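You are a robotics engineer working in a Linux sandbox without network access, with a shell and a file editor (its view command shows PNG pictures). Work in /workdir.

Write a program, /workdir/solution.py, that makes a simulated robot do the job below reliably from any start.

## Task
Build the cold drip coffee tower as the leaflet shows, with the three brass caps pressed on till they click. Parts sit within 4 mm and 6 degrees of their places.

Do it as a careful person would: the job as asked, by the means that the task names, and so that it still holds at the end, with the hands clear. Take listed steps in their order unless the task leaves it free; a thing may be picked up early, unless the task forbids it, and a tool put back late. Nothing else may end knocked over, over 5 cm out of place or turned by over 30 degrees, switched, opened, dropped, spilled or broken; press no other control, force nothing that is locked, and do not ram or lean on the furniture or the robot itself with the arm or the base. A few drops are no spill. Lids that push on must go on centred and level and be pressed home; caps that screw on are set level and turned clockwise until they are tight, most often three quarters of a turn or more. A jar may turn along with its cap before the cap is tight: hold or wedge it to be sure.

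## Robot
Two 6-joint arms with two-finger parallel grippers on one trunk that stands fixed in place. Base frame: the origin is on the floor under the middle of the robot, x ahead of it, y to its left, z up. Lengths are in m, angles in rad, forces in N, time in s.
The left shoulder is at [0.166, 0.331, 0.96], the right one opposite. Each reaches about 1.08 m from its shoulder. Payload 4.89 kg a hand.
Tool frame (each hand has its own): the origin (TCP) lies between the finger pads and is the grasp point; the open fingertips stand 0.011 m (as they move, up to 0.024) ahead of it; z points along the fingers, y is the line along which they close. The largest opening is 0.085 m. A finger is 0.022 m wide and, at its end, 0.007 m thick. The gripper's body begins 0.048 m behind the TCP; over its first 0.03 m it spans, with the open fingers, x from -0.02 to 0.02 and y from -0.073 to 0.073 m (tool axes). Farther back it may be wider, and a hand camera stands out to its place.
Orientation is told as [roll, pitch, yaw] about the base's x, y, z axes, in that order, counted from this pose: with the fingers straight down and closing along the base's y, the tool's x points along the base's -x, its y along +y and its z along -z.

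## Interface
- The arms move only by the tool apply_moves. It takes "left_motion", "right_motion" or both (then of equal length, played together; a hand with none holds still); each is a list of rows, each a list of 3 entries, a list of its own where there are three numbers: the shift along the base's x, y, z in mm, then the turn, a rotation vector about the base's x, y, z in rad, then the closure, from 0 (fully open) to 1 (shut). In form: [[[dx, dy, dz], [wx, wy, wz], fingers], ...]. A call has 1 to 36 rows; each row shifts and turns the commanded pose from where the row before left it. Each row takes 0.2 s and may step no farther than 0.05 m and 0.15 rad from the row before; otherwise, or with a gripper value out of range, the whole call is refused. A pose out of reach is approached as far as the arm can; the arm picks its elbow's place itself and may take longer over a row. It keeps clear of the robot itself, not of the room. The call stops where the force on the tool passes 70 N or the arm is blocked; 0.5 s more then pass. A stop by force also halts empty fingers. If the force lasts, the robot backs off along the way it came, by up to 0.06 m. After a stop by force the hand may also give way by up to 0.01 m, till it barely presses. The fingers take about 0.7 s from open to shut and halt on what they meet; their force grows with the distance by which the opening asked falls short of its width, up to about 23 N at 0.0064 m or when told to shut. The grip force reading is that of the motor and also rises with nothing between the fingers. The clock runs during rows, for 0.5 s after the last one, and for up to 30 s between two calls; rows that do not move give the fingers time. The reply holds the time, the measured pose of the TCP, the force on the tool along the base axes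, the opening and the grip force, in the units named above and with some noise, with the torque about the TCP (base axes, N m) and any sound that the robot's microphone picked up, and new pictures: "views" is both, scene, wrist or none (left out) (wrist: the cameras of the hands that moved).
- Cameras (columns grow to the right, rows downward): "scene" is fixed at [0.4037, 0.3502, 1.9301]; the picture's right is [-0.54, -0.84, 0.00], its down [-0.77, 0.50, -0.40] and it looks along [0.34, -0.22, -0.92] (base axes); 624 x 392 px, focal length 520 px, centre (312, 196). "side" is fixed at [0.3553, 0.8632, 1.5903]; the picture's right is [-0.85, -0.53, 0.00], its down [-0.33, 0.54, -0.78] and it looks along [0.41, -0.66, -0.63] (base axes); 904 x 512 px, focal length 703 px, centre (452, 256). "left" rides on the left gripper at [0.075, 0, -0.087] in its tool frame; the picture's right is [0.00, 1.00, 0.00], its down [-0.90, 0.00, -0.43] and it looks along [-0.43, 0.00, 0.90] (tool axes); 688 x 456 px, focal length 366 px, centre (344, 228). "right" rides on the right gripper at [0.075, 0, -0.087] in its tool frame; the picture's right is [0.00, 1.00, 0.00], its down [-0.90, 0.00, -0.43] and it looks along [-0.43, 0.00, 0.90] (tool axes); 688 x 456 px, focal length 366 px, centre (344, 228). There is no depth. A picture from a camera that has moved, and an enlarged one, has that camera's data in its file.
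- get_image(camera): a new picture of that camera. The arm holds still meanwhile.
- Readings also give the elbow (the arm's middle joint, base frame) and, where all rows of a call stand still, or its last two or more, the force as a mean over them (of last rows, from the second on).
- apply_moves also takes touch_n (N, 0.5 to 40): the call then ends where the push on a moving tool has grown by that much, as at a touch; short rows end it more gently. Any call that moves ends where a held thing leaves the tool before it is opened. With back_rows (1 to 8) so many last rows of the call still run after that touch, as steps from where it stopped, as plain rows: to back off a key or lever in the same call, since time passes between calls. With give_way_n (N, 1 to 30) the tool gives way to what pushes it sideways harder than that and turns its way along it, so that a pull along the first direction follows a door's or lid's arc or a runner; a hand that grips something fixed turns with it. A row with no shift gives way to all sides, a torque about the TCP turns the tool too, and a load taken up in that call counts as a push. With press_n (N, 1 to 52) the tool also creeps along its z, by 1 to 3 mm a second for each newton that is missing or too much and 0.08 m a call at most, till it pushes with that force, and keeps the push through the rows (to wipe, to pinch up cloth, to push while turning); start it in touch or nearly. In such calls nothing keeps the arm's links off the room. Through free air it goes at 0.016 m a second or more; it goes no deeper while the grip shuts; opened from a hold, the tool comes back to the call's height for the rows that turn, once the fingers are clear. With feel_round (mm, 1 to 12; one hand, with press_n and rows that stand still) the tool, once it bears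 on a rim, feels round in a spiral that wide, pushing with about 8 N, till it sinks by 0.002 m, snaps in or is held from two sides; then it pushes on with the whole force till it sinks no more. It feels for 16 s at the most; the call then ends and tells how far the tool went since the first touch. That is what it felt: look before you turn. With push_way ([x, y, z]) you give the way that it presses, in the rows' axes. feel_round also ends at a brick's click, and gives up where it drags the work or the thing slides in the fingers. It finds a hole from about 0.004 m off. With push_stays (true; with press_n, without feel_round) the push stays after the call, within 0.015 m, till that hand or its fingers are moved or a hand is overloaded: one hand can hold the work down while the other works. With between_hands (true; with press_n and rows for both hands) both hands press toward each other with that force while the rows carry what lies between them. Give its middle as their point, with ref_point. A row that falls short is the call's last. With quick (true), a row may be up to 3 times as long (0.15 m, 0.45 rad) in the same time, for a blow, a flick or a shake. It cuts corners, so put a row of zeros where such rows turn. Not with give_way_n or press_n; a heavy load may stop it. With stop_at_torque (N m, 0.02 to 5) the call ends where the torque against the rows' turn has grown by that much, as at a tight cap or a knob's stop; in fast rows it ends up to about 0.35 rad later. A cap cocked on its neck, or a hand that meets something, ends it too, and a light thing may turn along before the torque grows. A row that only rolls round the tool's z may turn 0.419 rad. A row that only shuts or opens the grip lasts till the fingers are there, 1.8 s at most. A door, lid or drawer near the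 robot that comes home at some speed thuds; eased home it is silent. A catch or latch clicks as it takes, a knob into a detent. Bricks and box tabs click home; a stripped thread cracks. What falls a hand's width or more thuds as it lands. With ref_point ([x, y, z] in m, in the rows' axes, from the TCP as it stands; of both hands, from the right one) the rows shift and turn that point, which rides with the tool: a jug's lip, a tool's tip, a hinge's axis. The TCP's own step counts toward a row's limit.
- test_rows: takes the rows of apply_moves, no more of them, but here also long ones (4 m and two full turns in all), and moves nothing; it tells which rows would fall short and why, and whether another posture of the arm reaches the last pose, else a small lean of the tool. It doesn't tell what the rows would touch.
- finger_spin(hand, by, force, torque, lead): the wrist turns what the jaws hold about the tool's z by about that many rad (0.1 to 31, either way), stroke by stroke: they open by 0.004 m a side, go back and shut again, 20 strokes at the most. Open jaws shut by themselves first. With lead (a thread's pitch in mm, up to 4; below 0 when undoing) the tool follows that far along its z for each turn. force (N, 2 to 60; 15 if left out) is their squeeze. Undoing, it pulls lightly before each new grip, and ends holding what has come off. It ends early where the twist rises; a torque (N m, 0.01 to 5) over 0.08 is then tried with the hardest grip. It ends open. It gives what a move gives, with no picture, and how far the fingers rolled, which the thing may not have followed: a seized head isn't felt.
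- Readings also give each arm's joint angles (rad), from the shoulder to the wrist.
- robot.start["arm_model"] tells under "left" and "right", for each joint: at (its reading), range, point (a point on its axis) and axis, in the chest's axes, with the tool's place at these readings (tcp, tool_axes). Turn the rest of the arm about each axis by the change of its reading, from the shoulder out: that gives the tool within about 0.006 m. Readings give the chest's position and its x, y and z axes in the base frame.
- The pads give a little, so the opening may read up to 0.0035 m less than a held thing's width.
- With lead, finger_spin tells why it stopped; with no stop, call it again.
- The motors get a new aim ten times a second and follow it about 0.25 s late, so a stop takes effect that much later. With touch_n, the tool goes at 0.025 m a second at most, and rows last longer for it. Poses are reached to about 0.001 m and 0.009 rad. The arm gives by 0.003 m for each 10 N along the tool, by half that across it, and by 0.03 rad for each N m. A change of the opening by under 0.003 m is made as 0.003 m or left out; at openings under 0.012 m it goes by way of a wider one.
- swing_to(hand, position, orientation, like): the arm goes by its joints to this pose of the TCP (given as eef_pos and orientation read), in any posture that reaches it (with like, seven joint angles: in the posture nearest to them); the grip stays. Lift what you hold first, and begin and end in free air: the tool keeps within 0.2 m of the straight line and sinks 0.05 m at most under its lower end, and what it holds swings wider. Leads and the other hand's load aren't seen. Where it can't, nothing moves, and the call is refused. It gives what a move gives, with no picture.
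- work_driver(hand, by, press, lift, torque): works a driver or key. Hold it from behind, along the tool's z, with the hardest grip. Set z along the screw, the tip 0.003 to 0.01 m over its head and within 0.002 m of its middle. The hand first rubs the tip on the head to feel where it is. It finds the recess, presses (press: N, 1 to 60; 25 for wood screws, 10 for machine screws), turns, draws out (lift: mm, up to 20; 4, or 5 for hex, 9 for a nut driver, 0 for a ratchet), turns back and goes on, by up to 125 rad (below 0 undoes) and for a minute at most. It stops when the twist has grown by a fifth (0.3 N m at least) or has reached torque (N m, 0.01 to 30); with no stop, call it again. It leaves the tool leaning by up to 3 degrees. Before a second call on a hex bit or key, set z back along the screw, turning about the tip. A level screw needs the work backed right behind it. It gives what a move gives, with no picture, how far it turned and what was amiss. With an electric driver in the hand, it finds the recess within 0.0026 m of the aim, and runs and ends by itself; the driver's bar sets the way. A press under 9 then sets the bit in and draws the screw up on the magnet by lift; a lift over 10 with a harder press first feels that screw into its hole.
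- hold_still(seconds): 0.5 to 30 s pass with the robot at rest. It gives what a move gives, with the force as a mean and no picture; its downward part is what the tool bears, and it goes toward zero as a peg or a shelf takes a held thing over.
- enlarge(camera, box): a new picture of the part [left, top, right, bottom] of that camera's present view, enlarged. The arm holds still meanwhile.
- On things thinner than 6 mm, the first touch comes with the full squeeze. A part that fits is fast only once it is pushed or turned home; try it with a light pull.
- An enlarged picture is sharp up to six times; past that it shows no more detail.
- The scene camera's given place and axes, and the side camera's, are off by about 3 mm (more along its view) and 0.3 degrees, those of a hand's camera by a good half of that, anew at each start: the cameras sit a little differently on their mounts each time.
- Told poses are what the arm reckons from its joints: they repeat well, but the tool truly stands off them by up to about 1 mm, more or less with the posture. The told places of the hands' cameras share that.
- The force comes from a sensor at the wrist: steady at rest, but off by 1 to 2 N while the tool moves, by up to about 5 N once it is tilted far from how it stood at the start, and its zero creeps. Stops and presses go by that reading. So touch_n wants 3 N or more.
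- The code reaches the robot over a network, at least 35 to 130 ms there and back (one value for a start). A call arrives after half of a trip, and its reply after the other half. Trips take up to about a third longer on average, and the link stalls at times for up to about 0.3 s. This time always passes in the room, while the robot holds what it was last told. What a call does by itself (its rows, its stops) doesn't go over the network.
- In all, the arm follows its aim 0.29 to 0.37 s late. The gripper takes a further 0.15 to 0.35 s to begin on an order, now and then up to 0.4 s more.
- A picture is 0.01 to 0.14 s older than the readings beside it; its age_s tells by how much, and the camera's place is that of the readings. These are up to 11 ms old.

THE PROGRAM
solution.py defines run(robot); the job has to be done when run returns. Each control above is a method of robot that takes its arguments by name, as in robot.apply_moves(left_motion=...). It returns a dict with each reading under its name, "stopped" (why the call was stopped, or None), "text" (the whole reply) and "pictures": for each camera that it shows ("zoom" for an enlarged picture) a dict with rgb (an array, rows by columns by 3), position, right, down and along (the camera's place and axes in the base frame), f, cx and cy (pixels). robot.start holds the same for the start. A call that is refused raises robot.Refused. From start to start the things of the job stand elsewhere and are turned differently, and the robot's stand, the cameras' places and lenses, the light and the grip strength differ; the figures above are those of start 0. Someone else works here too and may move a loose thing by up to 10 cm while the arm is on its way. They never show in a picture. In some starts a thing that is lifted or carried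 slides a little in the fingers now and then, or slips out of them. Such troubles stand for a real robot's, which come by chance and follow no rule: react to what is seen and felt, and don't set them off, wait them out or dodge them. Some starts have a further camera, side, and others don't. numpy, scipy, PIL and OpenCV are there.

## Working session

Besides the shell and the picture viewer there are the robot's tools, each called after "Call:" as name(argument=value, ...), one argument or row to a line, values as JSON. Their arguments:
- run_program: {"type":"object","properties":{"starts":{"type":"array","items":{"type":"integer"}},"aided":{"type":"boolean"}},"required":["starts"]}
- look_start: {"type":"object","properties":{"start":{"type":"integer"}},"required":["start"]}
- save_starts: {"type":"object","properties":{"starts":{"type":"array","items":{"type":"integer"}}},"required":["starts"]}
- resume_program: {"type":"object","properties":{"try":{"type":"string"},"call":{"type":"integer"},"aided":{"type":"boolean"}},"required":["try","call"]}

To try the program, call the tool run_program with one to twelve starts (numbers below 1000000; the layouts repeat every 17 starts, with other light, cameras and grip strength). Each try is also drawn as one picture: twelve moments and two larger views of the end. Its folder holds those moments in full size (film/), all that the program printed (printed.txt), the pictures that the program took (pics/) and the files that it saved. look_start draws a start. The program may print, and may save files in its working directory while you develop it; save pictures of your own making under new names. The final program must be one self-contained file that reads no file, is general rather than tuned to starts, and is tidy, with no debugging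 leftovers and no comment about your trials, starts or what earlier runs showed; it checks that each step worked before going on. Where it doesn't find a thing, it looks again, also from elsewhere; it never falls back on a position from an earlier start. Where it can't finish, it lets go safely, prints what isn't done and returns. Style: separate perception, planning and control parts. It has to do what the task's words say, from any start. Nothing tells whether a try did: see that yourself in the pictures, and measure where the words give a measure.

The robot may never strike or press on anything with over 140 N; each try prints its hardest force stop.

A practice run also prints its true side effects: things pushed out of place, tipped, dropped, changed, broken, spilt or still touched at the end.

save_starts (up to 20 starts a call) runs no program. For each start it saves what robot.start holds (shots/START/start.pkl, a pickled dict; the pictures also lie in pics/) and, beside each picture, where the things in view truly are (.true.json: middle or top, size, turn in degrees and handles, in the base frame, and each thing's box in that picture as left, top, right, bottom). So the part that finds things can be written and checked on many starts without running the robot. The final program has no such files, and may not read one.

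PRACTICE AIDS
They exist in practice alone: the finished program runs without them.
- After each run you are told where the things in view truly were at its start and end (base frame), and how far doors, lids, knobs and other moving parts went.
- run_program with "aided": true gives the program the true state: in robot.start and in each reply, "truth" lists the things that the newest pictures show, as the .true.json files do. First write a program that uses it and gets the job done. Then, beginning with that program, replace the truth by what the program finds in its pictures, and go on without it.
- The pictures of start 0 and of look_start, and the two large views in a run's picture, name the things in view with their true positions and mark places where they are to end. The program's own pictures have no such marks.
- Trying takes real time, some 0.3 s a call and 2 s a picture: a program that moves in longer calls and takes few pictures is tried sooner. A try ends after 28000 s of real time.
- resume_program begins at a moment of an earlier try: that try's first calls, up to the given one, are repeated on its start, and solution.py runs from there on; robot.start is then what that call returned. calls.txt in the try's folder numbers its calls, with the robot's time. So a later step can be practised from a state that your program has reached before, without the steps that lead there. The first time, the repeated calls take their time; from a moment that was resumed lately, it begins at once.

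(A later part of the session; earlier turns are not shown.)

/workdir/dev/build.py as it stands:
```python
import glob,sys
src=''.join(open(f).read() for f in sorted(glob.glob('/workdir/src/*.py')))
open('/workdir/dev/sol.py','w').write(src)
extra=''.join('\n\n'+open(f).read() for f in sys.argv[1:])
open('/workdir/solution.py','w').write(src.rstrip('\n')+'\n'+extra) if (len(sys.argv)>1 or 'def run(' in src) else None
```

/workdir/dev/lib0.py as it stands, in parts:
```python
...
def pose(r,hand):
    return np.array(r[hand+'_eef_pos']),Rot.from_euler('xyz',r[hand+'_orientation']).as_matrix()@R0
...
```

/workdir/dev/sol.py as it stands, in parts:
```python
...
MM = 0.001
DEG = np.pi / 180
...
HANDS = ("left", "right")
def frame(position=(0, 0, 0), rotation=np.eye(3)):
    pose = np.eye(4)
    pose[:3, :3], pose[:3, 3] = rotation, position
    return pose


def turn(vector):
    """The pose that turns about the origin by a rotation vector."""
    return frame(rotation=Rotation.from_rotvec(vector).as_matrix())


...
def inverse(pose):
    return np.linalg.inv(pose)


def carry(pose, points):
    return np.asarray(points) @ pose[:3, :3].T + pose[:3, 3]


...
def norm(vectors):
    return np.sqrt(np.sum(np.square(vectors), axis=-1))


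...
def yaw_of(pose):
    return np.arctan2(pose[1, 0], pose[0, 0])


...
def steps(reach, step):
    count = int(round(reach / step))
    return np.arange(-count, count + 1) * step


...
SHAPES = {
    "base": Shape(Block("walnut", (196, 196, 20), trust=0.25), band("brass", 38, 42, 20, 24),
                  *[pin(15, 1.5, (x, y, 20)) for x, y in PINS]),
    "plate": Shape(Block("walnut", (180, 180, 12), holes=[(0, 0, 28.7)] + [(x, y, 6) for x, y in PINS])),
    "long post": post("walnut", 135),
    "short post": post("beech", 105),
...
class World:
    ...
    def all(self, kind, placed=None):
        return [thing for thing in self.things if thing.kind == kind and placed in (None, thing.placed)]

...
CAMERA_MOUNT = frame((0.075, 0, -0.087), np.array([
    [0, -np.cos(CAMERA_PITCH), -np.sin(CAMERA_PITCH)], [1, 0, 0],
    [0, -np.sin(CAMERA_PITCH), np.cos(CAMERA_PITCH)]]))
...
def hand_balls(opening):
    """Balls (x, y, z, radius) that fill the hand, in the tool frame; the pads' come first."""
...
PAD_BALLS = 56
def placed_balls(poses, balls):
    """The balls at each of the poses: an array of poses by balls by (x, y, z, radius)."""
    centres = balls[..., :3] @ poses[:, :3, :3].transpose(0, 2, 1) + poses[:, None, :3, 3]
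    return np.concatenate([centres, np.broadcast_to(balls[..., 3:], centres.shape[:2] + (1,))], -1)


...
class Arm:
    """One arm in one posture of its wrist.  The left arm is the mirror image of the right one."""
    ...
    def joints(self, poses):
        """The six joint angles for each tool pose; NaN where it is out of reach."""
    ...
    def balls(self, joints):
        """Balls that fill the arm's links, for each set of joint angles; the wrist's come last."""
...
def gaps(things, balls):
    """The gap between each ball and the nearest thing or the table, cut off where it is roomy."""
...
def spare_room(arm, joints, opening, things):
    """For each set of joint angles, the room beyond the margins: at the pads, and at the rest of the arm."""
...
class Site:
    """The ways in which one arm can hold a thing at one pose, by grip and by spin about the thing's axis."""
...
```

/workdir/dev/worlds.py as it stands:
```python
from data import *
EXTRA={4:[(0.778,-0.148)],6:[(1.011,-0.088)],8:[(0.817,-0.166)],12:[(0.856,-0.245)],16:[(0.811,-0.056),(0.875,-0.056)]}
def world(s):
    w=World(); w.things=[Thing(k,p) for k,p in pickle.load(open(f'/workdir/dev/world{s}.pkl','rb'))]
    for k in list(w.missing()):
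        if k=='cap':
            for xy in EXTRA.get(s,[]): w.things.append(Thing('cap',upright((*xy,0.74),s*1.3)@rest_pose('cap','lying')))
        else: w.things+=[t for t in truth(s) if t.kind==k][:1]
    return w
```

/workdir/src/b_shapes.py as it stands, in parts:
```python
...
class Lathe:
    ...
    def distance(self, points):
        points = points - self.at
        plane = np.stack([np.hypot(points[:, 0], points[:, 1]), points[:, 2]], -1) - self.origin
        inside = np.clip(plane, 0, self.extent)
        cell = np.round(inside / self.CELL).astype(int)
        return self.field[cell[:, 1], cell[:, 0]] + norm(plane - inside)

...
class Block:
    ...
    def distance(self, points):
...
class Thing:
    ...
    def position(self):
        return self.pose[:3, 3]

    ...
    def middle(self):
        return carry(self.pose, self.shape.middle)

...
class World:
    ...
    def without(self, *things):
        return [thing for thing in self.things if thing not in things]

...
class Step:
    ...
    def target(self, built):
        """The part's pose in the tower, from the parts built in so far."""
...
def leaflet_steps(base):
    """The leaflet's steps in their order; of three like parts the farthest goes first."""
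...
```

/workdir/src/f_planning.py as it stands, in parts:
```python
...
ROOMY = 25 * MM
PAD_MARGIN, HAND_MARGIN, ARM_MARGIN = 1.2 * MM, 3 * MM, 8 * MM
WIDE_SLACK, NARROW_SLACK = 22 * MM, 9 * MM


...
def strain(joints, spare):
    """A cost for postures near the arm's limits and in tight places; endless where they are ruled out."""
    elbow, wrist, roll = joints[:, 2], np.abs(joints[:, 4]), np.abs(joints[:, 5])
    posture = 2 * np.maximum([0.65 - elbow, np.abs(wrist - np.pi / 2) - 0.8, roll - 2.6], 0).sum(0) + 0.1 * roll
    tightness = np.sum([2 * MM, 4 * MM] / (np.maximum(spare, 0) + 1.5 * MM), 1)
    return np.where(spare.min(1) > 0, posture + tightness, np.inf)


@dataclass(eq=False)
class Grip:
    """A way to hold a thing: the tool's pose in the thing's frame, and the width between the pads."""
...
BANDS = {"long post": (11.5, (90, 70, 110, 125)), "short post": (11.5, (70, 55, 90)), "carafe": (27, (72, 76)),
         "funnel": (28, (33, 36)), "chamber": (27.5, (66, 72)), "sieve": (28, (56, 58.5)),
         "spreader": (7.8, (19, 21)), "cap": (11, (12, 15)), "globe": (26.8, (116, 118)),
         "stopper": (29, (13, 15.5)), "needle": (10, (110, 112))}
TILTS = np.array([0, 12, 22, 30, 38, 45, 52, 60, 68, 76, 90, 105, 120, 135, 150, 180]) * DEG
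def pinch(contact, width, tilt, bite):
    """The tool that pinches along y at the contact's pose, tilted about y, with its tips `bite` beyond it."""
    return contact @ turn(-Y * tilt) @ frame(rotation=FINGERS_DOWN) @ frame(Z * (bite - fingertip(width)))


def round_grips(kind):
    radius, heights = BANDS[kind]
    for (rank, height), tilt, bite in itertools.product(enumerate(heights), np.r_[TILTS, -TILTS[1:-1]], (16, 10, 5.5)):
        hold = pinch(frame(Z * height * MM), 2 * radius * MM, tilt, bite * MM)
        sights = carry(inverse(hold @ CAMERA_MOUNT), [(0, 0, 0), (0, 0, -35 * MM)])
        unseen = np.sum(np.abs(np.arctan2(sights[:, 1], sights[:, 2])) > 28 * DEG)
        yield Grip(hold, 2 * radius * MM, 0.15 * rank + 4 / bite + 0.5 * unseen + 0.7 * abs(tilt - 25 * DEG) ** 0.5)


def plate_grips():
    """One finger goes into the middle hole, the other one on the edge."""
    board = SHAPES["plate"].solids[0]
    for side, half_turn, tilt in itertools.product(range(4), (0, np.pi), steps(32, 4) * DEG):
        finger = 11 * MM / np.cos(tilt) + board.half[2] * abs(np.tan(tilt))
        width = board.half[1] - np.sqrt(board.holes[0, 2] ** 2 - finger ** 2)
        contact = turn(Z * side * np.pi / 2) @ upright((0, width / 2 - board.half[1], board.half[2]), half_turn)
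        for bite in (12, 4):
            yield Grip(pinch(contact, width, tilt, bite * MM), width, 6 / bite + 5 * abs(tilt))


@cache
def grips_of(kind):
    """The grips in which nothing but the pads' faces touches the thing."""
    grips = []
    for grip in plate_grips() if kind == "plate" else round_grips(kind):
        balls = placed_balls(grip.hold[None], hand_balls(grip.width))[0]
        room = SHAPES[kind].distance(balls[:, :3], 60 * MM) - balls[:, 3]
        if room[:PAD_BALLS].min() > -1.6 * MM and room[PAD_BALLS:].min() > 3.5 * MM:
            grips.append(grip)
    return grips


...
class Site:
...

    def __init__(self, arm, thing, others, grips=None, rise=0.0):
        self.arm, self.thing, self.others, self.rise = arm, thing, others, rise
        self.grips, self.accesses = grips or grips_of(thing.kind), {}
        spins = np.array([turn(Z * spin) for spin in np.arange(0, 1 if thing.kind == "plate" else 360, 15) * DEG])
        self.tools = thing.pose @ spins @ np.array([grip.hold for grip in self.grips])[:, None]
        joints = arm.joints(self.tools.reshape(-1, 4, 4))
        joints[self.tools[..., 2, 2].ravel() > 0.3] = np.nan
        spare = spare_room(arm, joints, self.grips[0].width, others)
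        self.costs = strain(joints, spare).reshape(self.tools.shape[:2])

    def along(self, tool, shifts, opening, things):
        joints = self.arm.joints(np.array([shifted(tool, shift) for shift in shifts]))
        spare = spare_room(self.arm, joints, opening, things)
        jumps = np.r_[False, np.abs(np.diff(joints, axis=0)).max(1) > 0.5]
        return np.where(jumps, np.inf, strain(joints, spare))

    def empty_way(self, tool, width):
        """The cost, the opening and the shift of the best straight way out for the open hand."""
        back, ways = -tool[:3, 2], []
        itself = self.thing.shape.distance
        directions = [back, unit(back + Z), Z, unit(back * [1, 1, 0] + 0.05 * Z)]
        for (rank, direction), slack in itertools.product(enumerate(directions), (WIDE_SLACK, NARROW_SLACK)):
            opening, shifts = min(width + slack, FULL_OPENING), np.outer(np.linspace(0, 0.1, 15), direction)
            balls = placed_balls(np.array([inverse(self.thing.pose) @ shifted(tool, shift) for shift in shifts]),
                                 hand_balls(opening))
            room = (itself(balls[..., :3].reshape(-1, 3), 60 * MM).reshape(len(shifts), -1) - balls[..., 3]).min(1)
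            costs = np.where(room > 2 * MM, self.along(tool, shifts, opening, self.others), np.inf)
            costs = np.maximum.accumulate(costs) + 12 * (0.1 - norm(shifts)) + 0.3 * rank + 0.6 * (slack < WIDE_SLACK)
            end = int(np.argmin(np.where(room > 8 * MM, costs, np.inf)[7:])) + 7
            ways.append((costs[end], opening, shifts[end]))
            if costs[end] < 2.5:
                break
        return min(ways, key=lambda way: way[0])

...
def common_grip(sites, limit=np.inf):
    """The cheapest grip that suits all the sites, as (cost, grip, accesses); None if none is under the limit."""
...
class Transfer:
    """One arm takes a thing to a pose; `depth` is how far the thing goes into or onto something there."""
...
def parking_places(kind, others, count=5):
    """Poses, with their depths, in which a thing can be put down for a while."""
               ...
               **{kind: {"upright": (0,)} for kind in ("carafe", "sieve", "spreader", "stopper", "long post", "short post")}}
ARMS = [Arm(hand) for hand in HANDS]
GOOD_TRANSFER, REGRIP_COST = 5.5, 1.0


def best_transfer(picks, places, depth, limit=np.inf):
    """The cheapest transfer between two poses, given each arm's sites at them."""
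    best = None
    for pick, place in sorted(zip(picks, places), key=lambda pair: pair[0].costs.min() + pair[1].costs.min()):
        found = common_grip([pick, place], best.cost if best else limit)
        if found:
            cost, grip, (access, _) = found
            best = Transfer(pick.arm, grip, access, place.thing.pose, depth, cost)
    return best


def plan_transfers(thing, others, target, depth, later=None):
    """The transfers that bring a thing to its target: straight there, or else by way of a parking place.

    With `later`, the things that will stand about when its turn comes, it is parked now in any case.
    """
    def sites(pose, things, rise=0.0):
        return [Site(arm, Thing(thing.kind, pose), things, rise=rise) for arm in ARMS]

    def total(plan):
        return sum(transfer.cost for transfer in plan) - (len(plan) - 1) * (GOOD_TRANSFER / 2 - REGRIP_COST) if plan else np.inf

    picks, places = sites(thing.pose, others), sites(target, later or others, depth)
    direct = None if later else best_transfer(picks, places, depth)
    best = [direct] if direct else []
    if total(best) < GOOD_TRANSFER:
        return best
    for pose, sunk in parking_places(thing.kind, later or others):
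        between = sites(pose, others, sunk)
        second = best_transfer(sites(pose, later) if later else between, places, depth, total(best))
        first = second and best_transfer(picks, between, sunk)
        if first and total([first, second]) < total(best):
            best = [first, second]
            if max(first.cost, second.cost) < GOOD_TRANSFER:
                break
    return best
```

```bash
cd /workdir && sed -i 's/"needle": (10, (110, 112))/"needle": (10, (110, 112.5, 115))/' src/f_planning.py && python dev/build.py
cat > /tmp/t23.py <<'E'
import sys,time; sys.path.insert(0,'/workdir/dev')
from worlds import *
def tilt(g): 
    z=g.hold[:3,2]; x=g.hold[:3,0]; return round(np.degrees(np.arctan2(-x[2],-z[2])))
def desc(p): return '+'.join(f'{x.arm.hand[0]}{tilt(x.grip)}/{x.cost:.1f}' for x in p) or 'FAIL'
for s in map(int,sys.argv[1:]):
    w=world(s); w0=[Thing(t.kind,t.pose) for t in w.things]; built={'base':w.all('base')[0]}; line=[]; t0=time.time()
    for st in leaflet_steps(built['base']):
        T=st.target(built); c=sorted(w.all(st.kind,False),key=lambda t:t.position[0])
        if not c: line.append(st.kind+' NONE'); continue
        th=c[0]; p=plan_transfers(th,w.without(th),T,st.depth*MM); d=desc(p)
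        if not p:
            i=w.things.index(th); d+=f'{th.middle[:2].round(2)}'+'>'+desc(plan_transfers(w0[i],w0[:i]+w0[i+1:],T,st.depth*MM,w.without(th)))
        if 'FAIL' in d or st.kind in('plate','cap') or len(p)>1 or p[0].cost>3.5: line.append(st.name[:3]+':'+d)
        th.pose=T; th.placed=True; built[st.name]=th
    print(s,built['base'].position[:2].round(2),round(yaw_of(built['base'].pose)/DEG),'%.0fs'%(time.time()-t0),' '.join(line),flush=True)
E
export OMP_NUM_THREADS=1 OPENBLAS_NUM_THREADS=1; (python /tmp/t23.py 0 1 2 3 4 5 6 7 8 > /tmp/a.txt &  python /tmp/t23.py 9 10 11 12 13 14 15 16 > /tmp/b.txt; wait); cat /tmp/a.txt /tmp/b.txt
```

```text
0 [0.84 0.06] -89 10s low:l0/1.2 upp:l0/1.8+l0/1.8 cap:r68/4.6 cap:r90/3.8 cap:FAIL[ 0.92 -0.08]>FAIL nee:r38/3.6
1 [0.84 0.14] -86 9s low:l0/1.2 upp:l0/2.7 cap:r68/5.0 cap:r90/3.8 cap:FAIL[ 0.89 -0.29]>FAIL nee:r45/4.0
2 [0.81 0.  ] -175 3s low:l0/1.3 upp:l0/2.0 cap:l90/4.1+l68/4.4 cap:r76/5.5 cap:r90/3.7
3 [0.85 0.08] -90 3s low:l0/1.2 upp:l0/1.7+l0/1.8 cap:r76/5.1 cap:r90/3.8 cap:r68/4.3 nee:r38/3.8
4 [0.89 0.04] 7 3s low:l0/1.4 upp:l8/2.8 cap:r68/4.7 cap:r68/4.2 cap:r90/3.8 nee:r45/3.9
5 [0.88 0.05] -82 4s low:l0/1.4 spr:FAIL[ 1.02 -0.4 ]>FAIL upp:l0/1.8+l24/3.7 cap:l68/4.7 cap:r90/3.9 cap:r76/4.8 nee:r45/4.0
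6 [ 0.85 -0.04] -83 11s low:l0/1.5 upp:l4/1.9+l28/4.2 cap:r90/3.3+l68/4.8 cap:r76/4.5 cap:FAIL[ 1.01 -0.09]>FAIL
7 [ 0.87 -0.07] -74 3s low:r0/1.4 upp:l4/2.1+l-20/4.0 cap:l68/3.9 cap:r90/3.7 cap:l90/3.9
8 [0.86 0.06] -90 3s low:l0/1.2 upp:l0/1.8+l0/2.1 cap:l68/4.8 cap:r90/3.9 cap:r90/3.8 nee:r38/3.6
9 [0.89 0.03] -155 2s low:l0/1.6 upp:l0/1.8+l12/2.5 cap:l76/4.2 cap:r68/4.4 cap:r90/4.0 nee:r38/3.9
10 [0.83 0.02] -90 3s low:l0/1.2 upp:l0/1.8+l0/2.0 cap:r68/4.3 cap:l-76/5.0 cap:r90/4.0
11 [0.83 0.03] -165 3s low:l0/1.3 upp:l0/2.1 cap:r68/5.2 cap:r68/4.5 cap NONE
12 [0.86 0.02] -85 10s low:l0/1.3 upp:l0/1.7+l20/3.5 cap:r76/5.5 cap:FAIL[ 0.86 -0.18]>FAIL cap:r76/4.9 nee:r38/3.6
13 [ 0.8  -0.02] -179 10s low:l0/1.3 upp:l0/1.9 cap:l68/4.5 cap:r105/4.3+r68/4.3 cap:FAIL[ 0.89 -0.48]>FAIL sto:FAIL[ 1.04 -0.46]>FAIL
14 [0.87 0.04] -100 3s low:l0/1.4 upp:l0/1.8+l0/2.4 cap:r68/4.5 cap:r76/4.9 cap:r76/4.1 nee:r38/3.6
15 [0.92 0.05] -1 3s low:l0/2.0 upp:l-16/4.5 cap:r76/4.4 cap:r105/4.4+l68/4.6 cap:r90/4.7 nee:r52/4.8
16 [0.86 0.09] -101 7s low:l0/1.2 upp:l0/1.7+l0/1.7 cap:r68/4.7 cap:r90/3.3+l90/4.0 cap:FAIL[ 0.88 -0.06]>l-76/4.2+l76/4.2 sto:r-30/4.4+l22/2.6 nee:r45/3.9
```

```bash
cd /workdir && cat > /tmp/t25.py <<'E'
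import sys,time; sys.path.insert(0,'/workdir/dev')
from worlds import *
np.set_printoptions(precision=3,suppress=True,linewidth=170)
def tilt(g): 
    z=g.hold[:3,2]; x=g.hold[:3,0]; return round(np.degrees(np.arctan2(-x[2],-z[2])))
for s,kind,xy in [(0,'cap',(.92,-.08)),(1,'cap',(.89,-.29)),(5,'spreader',(1,-.4)),(6,'cap',(1.01,-.09)),(12,'cap',(.86,-.18)),(13,'cap',(.89,-.48)),(13,'stopper',(1.04,-.46))]:
    w=world(s); th=min(w.all(kind),key=lambda t:norm(t.position[:2]-xy)); O=w.without(th)
    print('==',s,kind,th.middle,'axis',th.pose[:3,2],'rack',w.all('glass rack')[0].position)
    for arm in ARMS+[Arm('right',True),Arm('left',True)]:
        S=Site(arm,th,O); T=S.tools.reshape(-1,4,4); J=arm.joints(T); sp=spare_room(arm,J,S.grips[0].width,O).min(1)
        if sp.max()<-0.5: continue
        i=np.argmax(sp); g=S.grips[i//24]; B=np.vstack([placed_balls(T[i][None],hand_balls(g.width))[0],arm.balls(J[i][None])[0]])
        G=[(gaps([o],B[PAD_BALLS:]).min(),o.kind,gaps([o],B[PAD_BALLS:]).argmin()+PAD_BALLS) for o in O]; G.sort()
        print(arm,'n',(sp>0).sum(),'best %.1f'%(sp[i]/MM),'tilt',tilt(g),'z',T[i][:3,2],[(round(a/MM,1),b,(hand_balls(g.width)[c]/MM).round() if c<len(hand_balls(g.width)) else 'arm') for a,b,c in G[:2]])
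E
python /tmp/t25.py
```

```text
== 0 cap [ 0.917 -0.083  0.751] axis [-0.909 -0.417  0.   ] rack [ 0.951 -0.281  0.74 ]
Arm(hand='left', flipped=False) n 0 best -3.6 tilt -90 z [ 0.208 -0.455 -0.866] [(np.float64(0.1), 'base', array([-4., 20., 14.,  5.])), (np.float64(0.1), 'cap', array([-4., 20., 14.,  5.]))]
Arm(hand='right', flipped=False) n 0 best -1.5 tilt -90 z [ 0.108 -0.235 -0.966] [(np.float64(1.5), 'glass rack', array([  8., -36., -25.,   8.])), (np.float64(2.5), 'globe', array([  8., -59., -69.,   8.]))]
Arm(hand='right', flipped=True) n 0 best -8.0 tilt 38 z [ 0.783  0.183 -0.595] [(np.float64(-5.0), 'chamber', array([   0.,    0., -140.,   42.])), (np.float64(-4.7), 'glass rack', array([  8.,  36., -25.,   8.]))]
Arm(hand='left', flipped=True) n 0 best -19.6 tilt -68 z [ 0.675 -0.574 -0.464] [(np.float64(-16.6), 'base', array([  0.,  48., -82.,  13.])), (np.float64(-9.7), 'cap', array([ 4., 20., 14.,  5.]))]
== 1 cap [ 0.893 -0.29   0.751] axis [-0.304  0.953  0.   ] rack [ 0.95  -0.181  0.74 ]
Arm(hand='right', flipped=False) n 0 best -5.9 tilt -76 z [ 0.536 -0.083 -0.84 ] [(np.float64(-2.4), 'glass rack', array([ -8.,  36., -25.,   8.])), (np.float64(-1.0), 'base', array([  4., -20.,  14.,   5.]))]
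Arm(hand='right', flipped=True) n 0 best -5.9 tilt -76 z [ 0.536 -0.083 -0.84 ] [(np.float64(-2.4), 'glass rack', array([ -8.,  36., -25.,   8.])), (np.float64(-1.0), 'base', array([  4., -20.,  14.,   5.]))]
== 5 spreader [ 1.024 -0.397  0.752] axis [0. 0. 1.] rack [ 0.95  -0.28   0.739]
Arm(hand='right', flipped=False) n 0 best -2.6 tilt 12 z [ 0.207 -0.015 -0.978] [(np.float64(0.4), 'glass rack', array([ 12., -15., -34.,   8.])), (np.float64(5.2), 'needle', array([  79.,    0., -100.,   23.]))]
Arm(hand='right', flipped=True) n 0 best -19.5 tilt -76 z [ 0.968 -0.068 -0.242] [(np.float64(-16.5), 'glass rack', array([  0.,  48., -82.,  13.])), (np.float64(-7.2), 'base', array([-46.,  -7., -90.,  10.]))]
== 6 cap [ 1.011 -0.088  0.751] axis [0.054 0.999 0.   ] rack [ 0.949 -0.33   0.739]
Arm(hand='left', flipped=False) n 0 best -10.9 tilt -68 z [ 0.634 -0.409 -0.656] [(np.float64(-7.9), 'base', array([  8., -47., -47.,   8.])), (np.float64(-6.1), 'cap', array([  4., -20.,  14.,   5.]))]
Arm(hand='right', flipped=False) n 0 best -3.8 tilt -90 z [ 0.499 -0.027 -0.866] [(np.float64(-0.1), 'base', array([ -4., -20.,  14.,   5.])), (np.float64(-0.1), 'cap', array([ -4., -20.,  14.,   5.]))]
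Arm(hand='right', flipped=True) n 0 best -23.1 tilt -120 z [ 0.776  0.459 -0.433] [(np.float64(-20.1), 'glass rack', array([   0.,    0., -140.,   42.])), (np.float64(-11.5), 'base', array([ -8., -59., -69.,   8.]))]
Arm(hand='left', flipped=True) n 0 best -99.6 tilt 60 z [ 0.808 -0.544  0.224] [(np.float64(-96.6), 'base', array([   0.,    0., -274.,   42.])), (np.float64(-96.6), 'cap', array([   0.,    0., -274.,   42.]))]
== 12 cap [ 0.861 -0.178  0.751] axis [ 0.489 -0.872  0.   ] rack [ 0.95  -0.281  0.739]
Arm(hand='left', flipped=False) n 0 best -0.6 tilt -120 z [ 0.244 -0.436 -0.866] [(np.float64(7.8), 'base', array([-4., 20., 14.,  5.])), (np.float64(7.8), 'cap', array([-4., 20., 14.,  5.]))]
Arm(hand='right', flipped=False) n 2 best 1.4 tilt 105 z [ 0.126 -0.226 -0.966] [(np.float64(4.7), 'globe', array([ -8.,  59., -69.,   8.])), (np.float64(4.9), 'glass rack', array([ -8.,  42., -36.,   8.]))]
Arm(hand='right', flipped=True) n 0 best -4.1 tilt 90 z [ 0.436  0.244 -0.866] [(np.float64(-0.4), 'base', array([ -4., -20.,  14.,   5.])), (np.float64(-0.4), 'cap', array([ -4., -20.,  14.,   5.]))]
Arm(hand='left', flipped=True) n 0 best -12.3 tilt -150 z [ 0.641 -0.633 -0.433] [(np.float64(-9.3), 'base', array([-46.,   7., -90.,  10.])), (np.float64(-8.9), 'spreader', array([ -8.,  42., -36.,   8.]))]
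== 13 cap [ 0.895 -0.475  0.751] axis [-0.081  0.997  0.   ] rack [ 0.95  -0.331  0.739]
Arm(hand='right', flipped=False) n 0 best -8.8 tilt 105 z [ 0.66   0.314 -0.683] [(np.float64(-5.8), 'base', array([ 4., 20., 14.,  5.])), (np.float64(-5.8), 'cap', array([ 4., 20., 14.,  5.]))]
Arm(hand='right', flipped=True) n 0 best -8.8 tilt 105 z [ 0.66   0.314 -0.683] [(np.float64(-5.8), 'base', array([ 4., 20., 14.,  5.])), (np.float64(-5.8), 'cap', array([ 4., 20., 14.,  5.]))]
== 13 stopper [ 1.04  -0.462  0.749] axis [0. 0. 1.] rack [ 0.95  -0.331  0.739]
Arm(hand='right', flipped=False) n 0 best -6.1 tilt 22 z [ 0.362  0.097 -0.927] [(np.float64(-3.1), 'glass rack', array([  8.,  56., -42.,   8.])), (np.float64(-1.4), 'needle', array([  23.,   10., -112.,   15.]))]
Arm(hand='right', flipped=True) n 0 best -25.2 tilt -76 z [ 0.84   0.485 -0.242] [(np.float64(-22.2), 'glass rack', array([  0., -24., -80.,  21.])), (np.float64(-17.0), 'base', array([-46.,  -7., -90.,  10.]))]
```

```bash
cd /workdir && python - <<'E'
p='/workdir/src/f_planning.py'; s=open(p).read()
s=s.replace("""PAD_MARGIN, HAND_MARGIN, ARM_MARGIN = 1.2 * MM, 3 * MM, 8 * MM
WIDE_SLACK, NARROW_SLACK = 22 * MM, 9 * MM
""","""PAD_MARGIN, HAND_MARGIN, ARM_MARGIN = 1.2 * MM, 1 * MM, 8 * MM
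# By how much the open fingers stand wider than the thing between them, and the cost of that.
SLACKS = {22 * MM: 0.0, 12 * MM: 0.5, 6 * MM: 1.5}
""")
s=s.replace("""    tightness = np.sum([2 * MM, 4 * MM] / (np.maximum(spare, 0) + 1.5 * MM), 1)""","""    tightness = np.sum([2 * MM, 8 * MM] / (np.maximum(spare, 0) + 1.5 * MM), 1)""")
a=s.index("def round_grips"); b=s.index("def plate_grips")
s=s[:a]+'''def round_grips(kind, fine):
    radius, heights = BANDS[kind]
    tilts, bites = (steps(150, 4) * DEG, (7, 3.5)) if fine else (np.r_[TILTS, -TILTS[1:-1]], (16, 10, 5.5))
    for (rank, height), tilt, bite in itertools.product(enumerate(heights), tilts, bites):
        hold = pinch(frame(Z * height * MM), 2 * radius * MM, tilt, bite * MM)
        sights = carry(inverse(hold @ CAMERA_MOUNT), [(0, 0, 0), (0, 0, -35 * MM)])
        unseen = np.sum(np.abs(np.arctan2(sights[:, 1], sights[:, 2])) > 28 * DEG)
        yield Grip(hold, 2 * radius * MM, 0.15 * rank + 4 / bite + 0.5 * unseen + 0.7 * abs(tilt - 25 * DEG) ** 0.5)


def end_grips(kind):
    """One pad goes on the thing's foot, the other one on its top."""
    shape = SHAPES[kind]
    for side, aside, bite in itertools.product((1, -1), (0, 5, -5), (8, 5.5, 3.5)):
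        contact = frame(shape.middle) @ turn(X * side * np.pi / 2) @ frame(X * aside * MM)
        yield Grip(pinch(contact, shape.high[2], 0, bite * MM), shape.high[2], 1 + 4 / bite + 0.1 * abs(aside))


'''+s[b:]
a=s.index("@cache\ndef grips_of"); b=s.index("@dataclass\nclass Access")
s=s[:a]+'''@cache
def grips_of(kind, manner="usual"):
    """The usual, the fine or the endwise grips in which nothing but the pads' faces touches the thing."""
    if manner == "endwise":
        candidates = end_grips(kind) if kind in ("cap", "spreader", "stopper") else []
    else:
        candidates = plate_grips() if kind == "plate" else round_grips(kind, manner == "fine")
    grips = []
    for grip in candidates:
        balls = placed_balls(grip.hold[None], hand_balls(grip.width))[0]
        room = SHAPES[kind].distance(balls[:, :3], 60 * MM) - balls[:, 3]
        if room[:PAD_BALLS].min() > -1.6 * MM and room[PAD_BALLS:].min() > 3.5 * MM:
            grips.append(grip)
    return grips


'''+s[b:]
a=s.index("    def __init__(self, arm, thing, others, grips=None"); b=s.index("    def along(")
s=s[:a]+'''    def __init__(self, arm, thing, others, grips, rise=0.0, step=15):
        self.arm, self.thing, self.others, self.rise, self.accesses = arm, thing, others, rise, {}
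        spins = np.array([turn(Z * spin) for spin in np.arange(0, 1 if thing.kind == "plate" else 360, step) * DEG])
        tools = thing.pose @ spins @ np.array([grip.hold for grip in grips])[:, None]
        joints = arm.joints(tools.reshape(-1, 4, 4))
        joints[tools[..., 2, 2].ravel() > 0.3] = np.nan
        costs = [strain(batch, spare_room(arm, batch, grips[0].width, others))
                 for batch in np.array_split(joints, len(joints) // 3000 + 1)]
        self.grips, self.tools, self.costs = grips, tools, np.concatenate(costs).reshape(tools.shape[:2])

    def narrowed(self):
        """Drops the grips that are ruled out; None if all are."""
        kept = np.flatnonzero(np.isfinite(self.costs.min(1)))
        self.grips, self.tools, self.costs = [self.grips[k] for k in kept], self.tools[kept], self.costs[kept]
        return self if len(kept) else None

'''+s[b:]
s=s.replace("itertools.product(enumerate(directions), (WIDE_SLACK, NARROW_SLACK))","itertools.product(enumerate(directions), SLACKS)").replace("0.6 * (slack < WIDE_SLACK)","SLACKS[slack]").replace("if costs[end] < 2.5:","if costs[end] < 2 + SLACKS[slack]:")
a=s.index("ARMS = [Arm")
s=s[:a]+'''ARMS = [Arm(hand) for hand in HANDS]
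# Ever wider searches for a way to pick a thing up: arms, manners of grip, the step in spin, and a surcharge.
SEARCHES = [(ARMS, ("usual",), 15, 0), (ARMS, ("endwise", "fine"), 5, 0),
            ([Arm(hand, flipped=True) for hand in HANDS], ("endwise", "fine"), 5, 6)]
GOOD_TRANSFER, REGRIP_SAVING = 6.0, 2.0


def pick_sites(thing, others, search=SEARCHES[0]):
    arms, manners, step, _ = search
    sites = [Site(arm, thing, others, grips_of(thing.kind, manner), step=step).narrowed()
             for arm in arms for manner in manners if grips_of(thing.kind, manner)]
    return sorted(filter(None, sites), key=lambda site: site.costs.min())


def pick_cost(thing, others):
    """How hard it is to pick the thing up at all."""
    best = np.inf
    for search in SEARCHES:
        for site in pick_sites(thing, others, search) if best > GOOD_TRANSFER + search[3] else []:
            best = min(best, (common_grip([site], best) or [np.inf])[0] + search[3])
    return best


def best_transfer(picks, target, others, depth, limit=np.inf):
    """The cheapest transfer from one of the sites to the target pose."""
    best = None
    for pick in picks:
        if pick.costs.min() < limit:
            found = common_grip([pick, Site(pick.arm, Thing(pick.thing.kind, target), others, pick.grips, depth)], limit)
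            if found:
                limit, grip, (access, _) = found
                best = Transfer(pick.arm, grip, access, target, depth, limit)
    return best


def plan_transfers(thing, others, target, depth, later=None):
    """The transfers that bring a thing to its target: straight there, or else by way of a parking place.

    With `later`, the things that will stand about when its turn comes, it is parked now in any case.
    """
    best, least = [], np.inf
    for search in SEARCHES:
        surcharge = search[3]
        picks = pick_sites(thing, others, search) if least > GOOD_TRANSFER + surcharge + 1 else []
        picks = [site for site in picks if common_grip([site], least - surcharge)]
        direct = None if later else best_transfer(picks, target, others, depth, least - surcharge)
        if direct:
            best, least = [direct], direct.cost + surcharge
        for pose, sunk in parking_places(thing.kind, later or others) if picks and least > GOOD_TRANSFER else []:
            limit, regrip = least - surcharge + REGRIP_SAVING, pick_sites(Thing(thing.kind, pose), later or others)
            second = best_transfer(regrip, target, later or others, depth, limit)
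            first = second and best_transfer(picks, pose, others, sunk, limit - second.cost)
            if first:
                best, least = [first, second], first.cost + second.cost + surcharge - REGRIP_SAVING
                if second.cost < GOOD_TRANSFER:
                    break
    return best
'''
open(p,'w').write(s)
E
python dev/build.py
cat > /tmp/t23.py <<'E'
import sys,time; sys.path.insert(0,'/workdir/dev')
from worlds import *
def tilt(g): 
    z=g.hold[:3,2]; x=g.hold[:3,0]; return 'E' if abs(g.hold[2,1])>.9 else round(np.degrees(np.arctan2(-x[2],-z[2])))
def desc(p): return '+'.join(f'{x.arm.hand[0]}{"F"*x.arm.flipped}{tilt(x.grip)}/{x.cost:.1f}' for x in p) or 'FAIL'
for s in map(int,sys.argv[1:]):
    w=world(s); w0=[Thing(t.kind,t.pose) for t in w.things]; built={'base':w.all('base')[0]}; line=[]; t0=time.time()
    for st in leaflet_steps(built['base']):
        T=st.target(built); c=sorted(w.all(st.kind,False),key=lambda t:t.position[0])
        if not c: line.append(st.kind+' NONE'); continue
        th=c[0]; p=plan_transfers(th,w.without(th),T,st.depth*MM); d=desc(p)
        if not p or p[0].cost>6:
            i=w.things.index(th); d+=f'{th.middle[:2].round(2)}'+'>'+desc(plan_transfers(w0[i],w0[:i]+w0[i+1:],T,st.depth*MM,w.without(th)))
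        if 'FAIL' in d or len(p)>1 or p[0].cost>5.5: line.append(st.name[:3]+':'+d)
        th.pose=T; th.placed=True; built[st.name]=th
    print(s,built['base'].position[:2].round(2),round(yaw_of(built['base'].pose)/DEG),'%.0fs'%(time.time()-t0),' '.join(line),flush=True)
E
export OMP_NUM_THREADS=1 OPENBLAS_NUM_THREADS=1; (python /tmp/t23.py 0 1 2 3 4 5 6 7 8 > /tmp/a.txt &  python /tmp/t23.py 9 10 11 12 13 14 15 16 > /tmp/b.txt; wait); cat /tmp/a.txt /tmp/b.txt
```

```text
0 [0.84 0.06] -89 9s upp:l0/2.2+l0/2.2 cap:FAIL[ 0.92 -0.08]>lE/4.7+r76/4.9
1 [0.84 0.14] -86 3s cap:r68/5.7 cap:rE/4.8+l90/4.8
2 [0.81 0.  ] -175 11s cap:rE/4.3+l68/5.0
3 [0.85 0.08] -90 3s upp:l0/2.1+l0/2.2 cap:r76/5.8
4 [0.89 0.04] 7 3s 
5 [0.88 0.05] -82 3s spr:r12/7.6+l22/2.5[ 1.02 -0.4 ]>r12/7.6+l22/2.5 upp:l0/2.2+l24/4.1
6 [ 0.85 -0.04] -83 6s upp:l4/2.3+l28/4.6 cap:l92/4.1+l68/5.0 cap:FAIL[ 1.01 -0.09]>rE/4.7+l76/4.9
7 [ 0.87 -0.07] -74 3s upp:l4/2.6+l-20/4.4
8 [0.86 0.06] -90 3s upp:l0/2.2+l0/2.5
9 [0.89 0.03] -155 3s upp:l0/2.2+l12/2.9
10 [0.83 0.02] -90 3s upp:l0/2.2+l0/2.4 cap:l-76/5.6
11 [0.83 0.03] -165 7s cap:r68/6.6[ 0.65 -0.07]>l90/4.0+l68/5.0 cap NONE
12 [0.86 0.02] -85 11s upp:l0/2.2+l20/3.9 cap:r76/6.2[ 0.73 -0.41]>r88/4.2+l68/5.4 cap:r92/6.1[ 0.86 -0.18]>rE/4.3+r90/4.7 cap:r76/5.5
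13 [ 0.8  -0.02] -179 7s cap:rE/4.3+l68/5.0 cap:rE/5.4+l76/4.7 sto:r16/7.4[ 1.04 -0.46]>r-16/8.4+r22/3.1
14 [0.87 0.04] -100 4s upp:l0/2.2+l0/2.8 cap:r76/5.6
15 [0.92 0.05] -1 4s cap:r96/4.4+l68/5.2
16 [0.86 0.09] -101 4s upp:l0/2.1+l0/2.1 cap:r90/5.6 sto:r-30/5.0+l22/3.1
```

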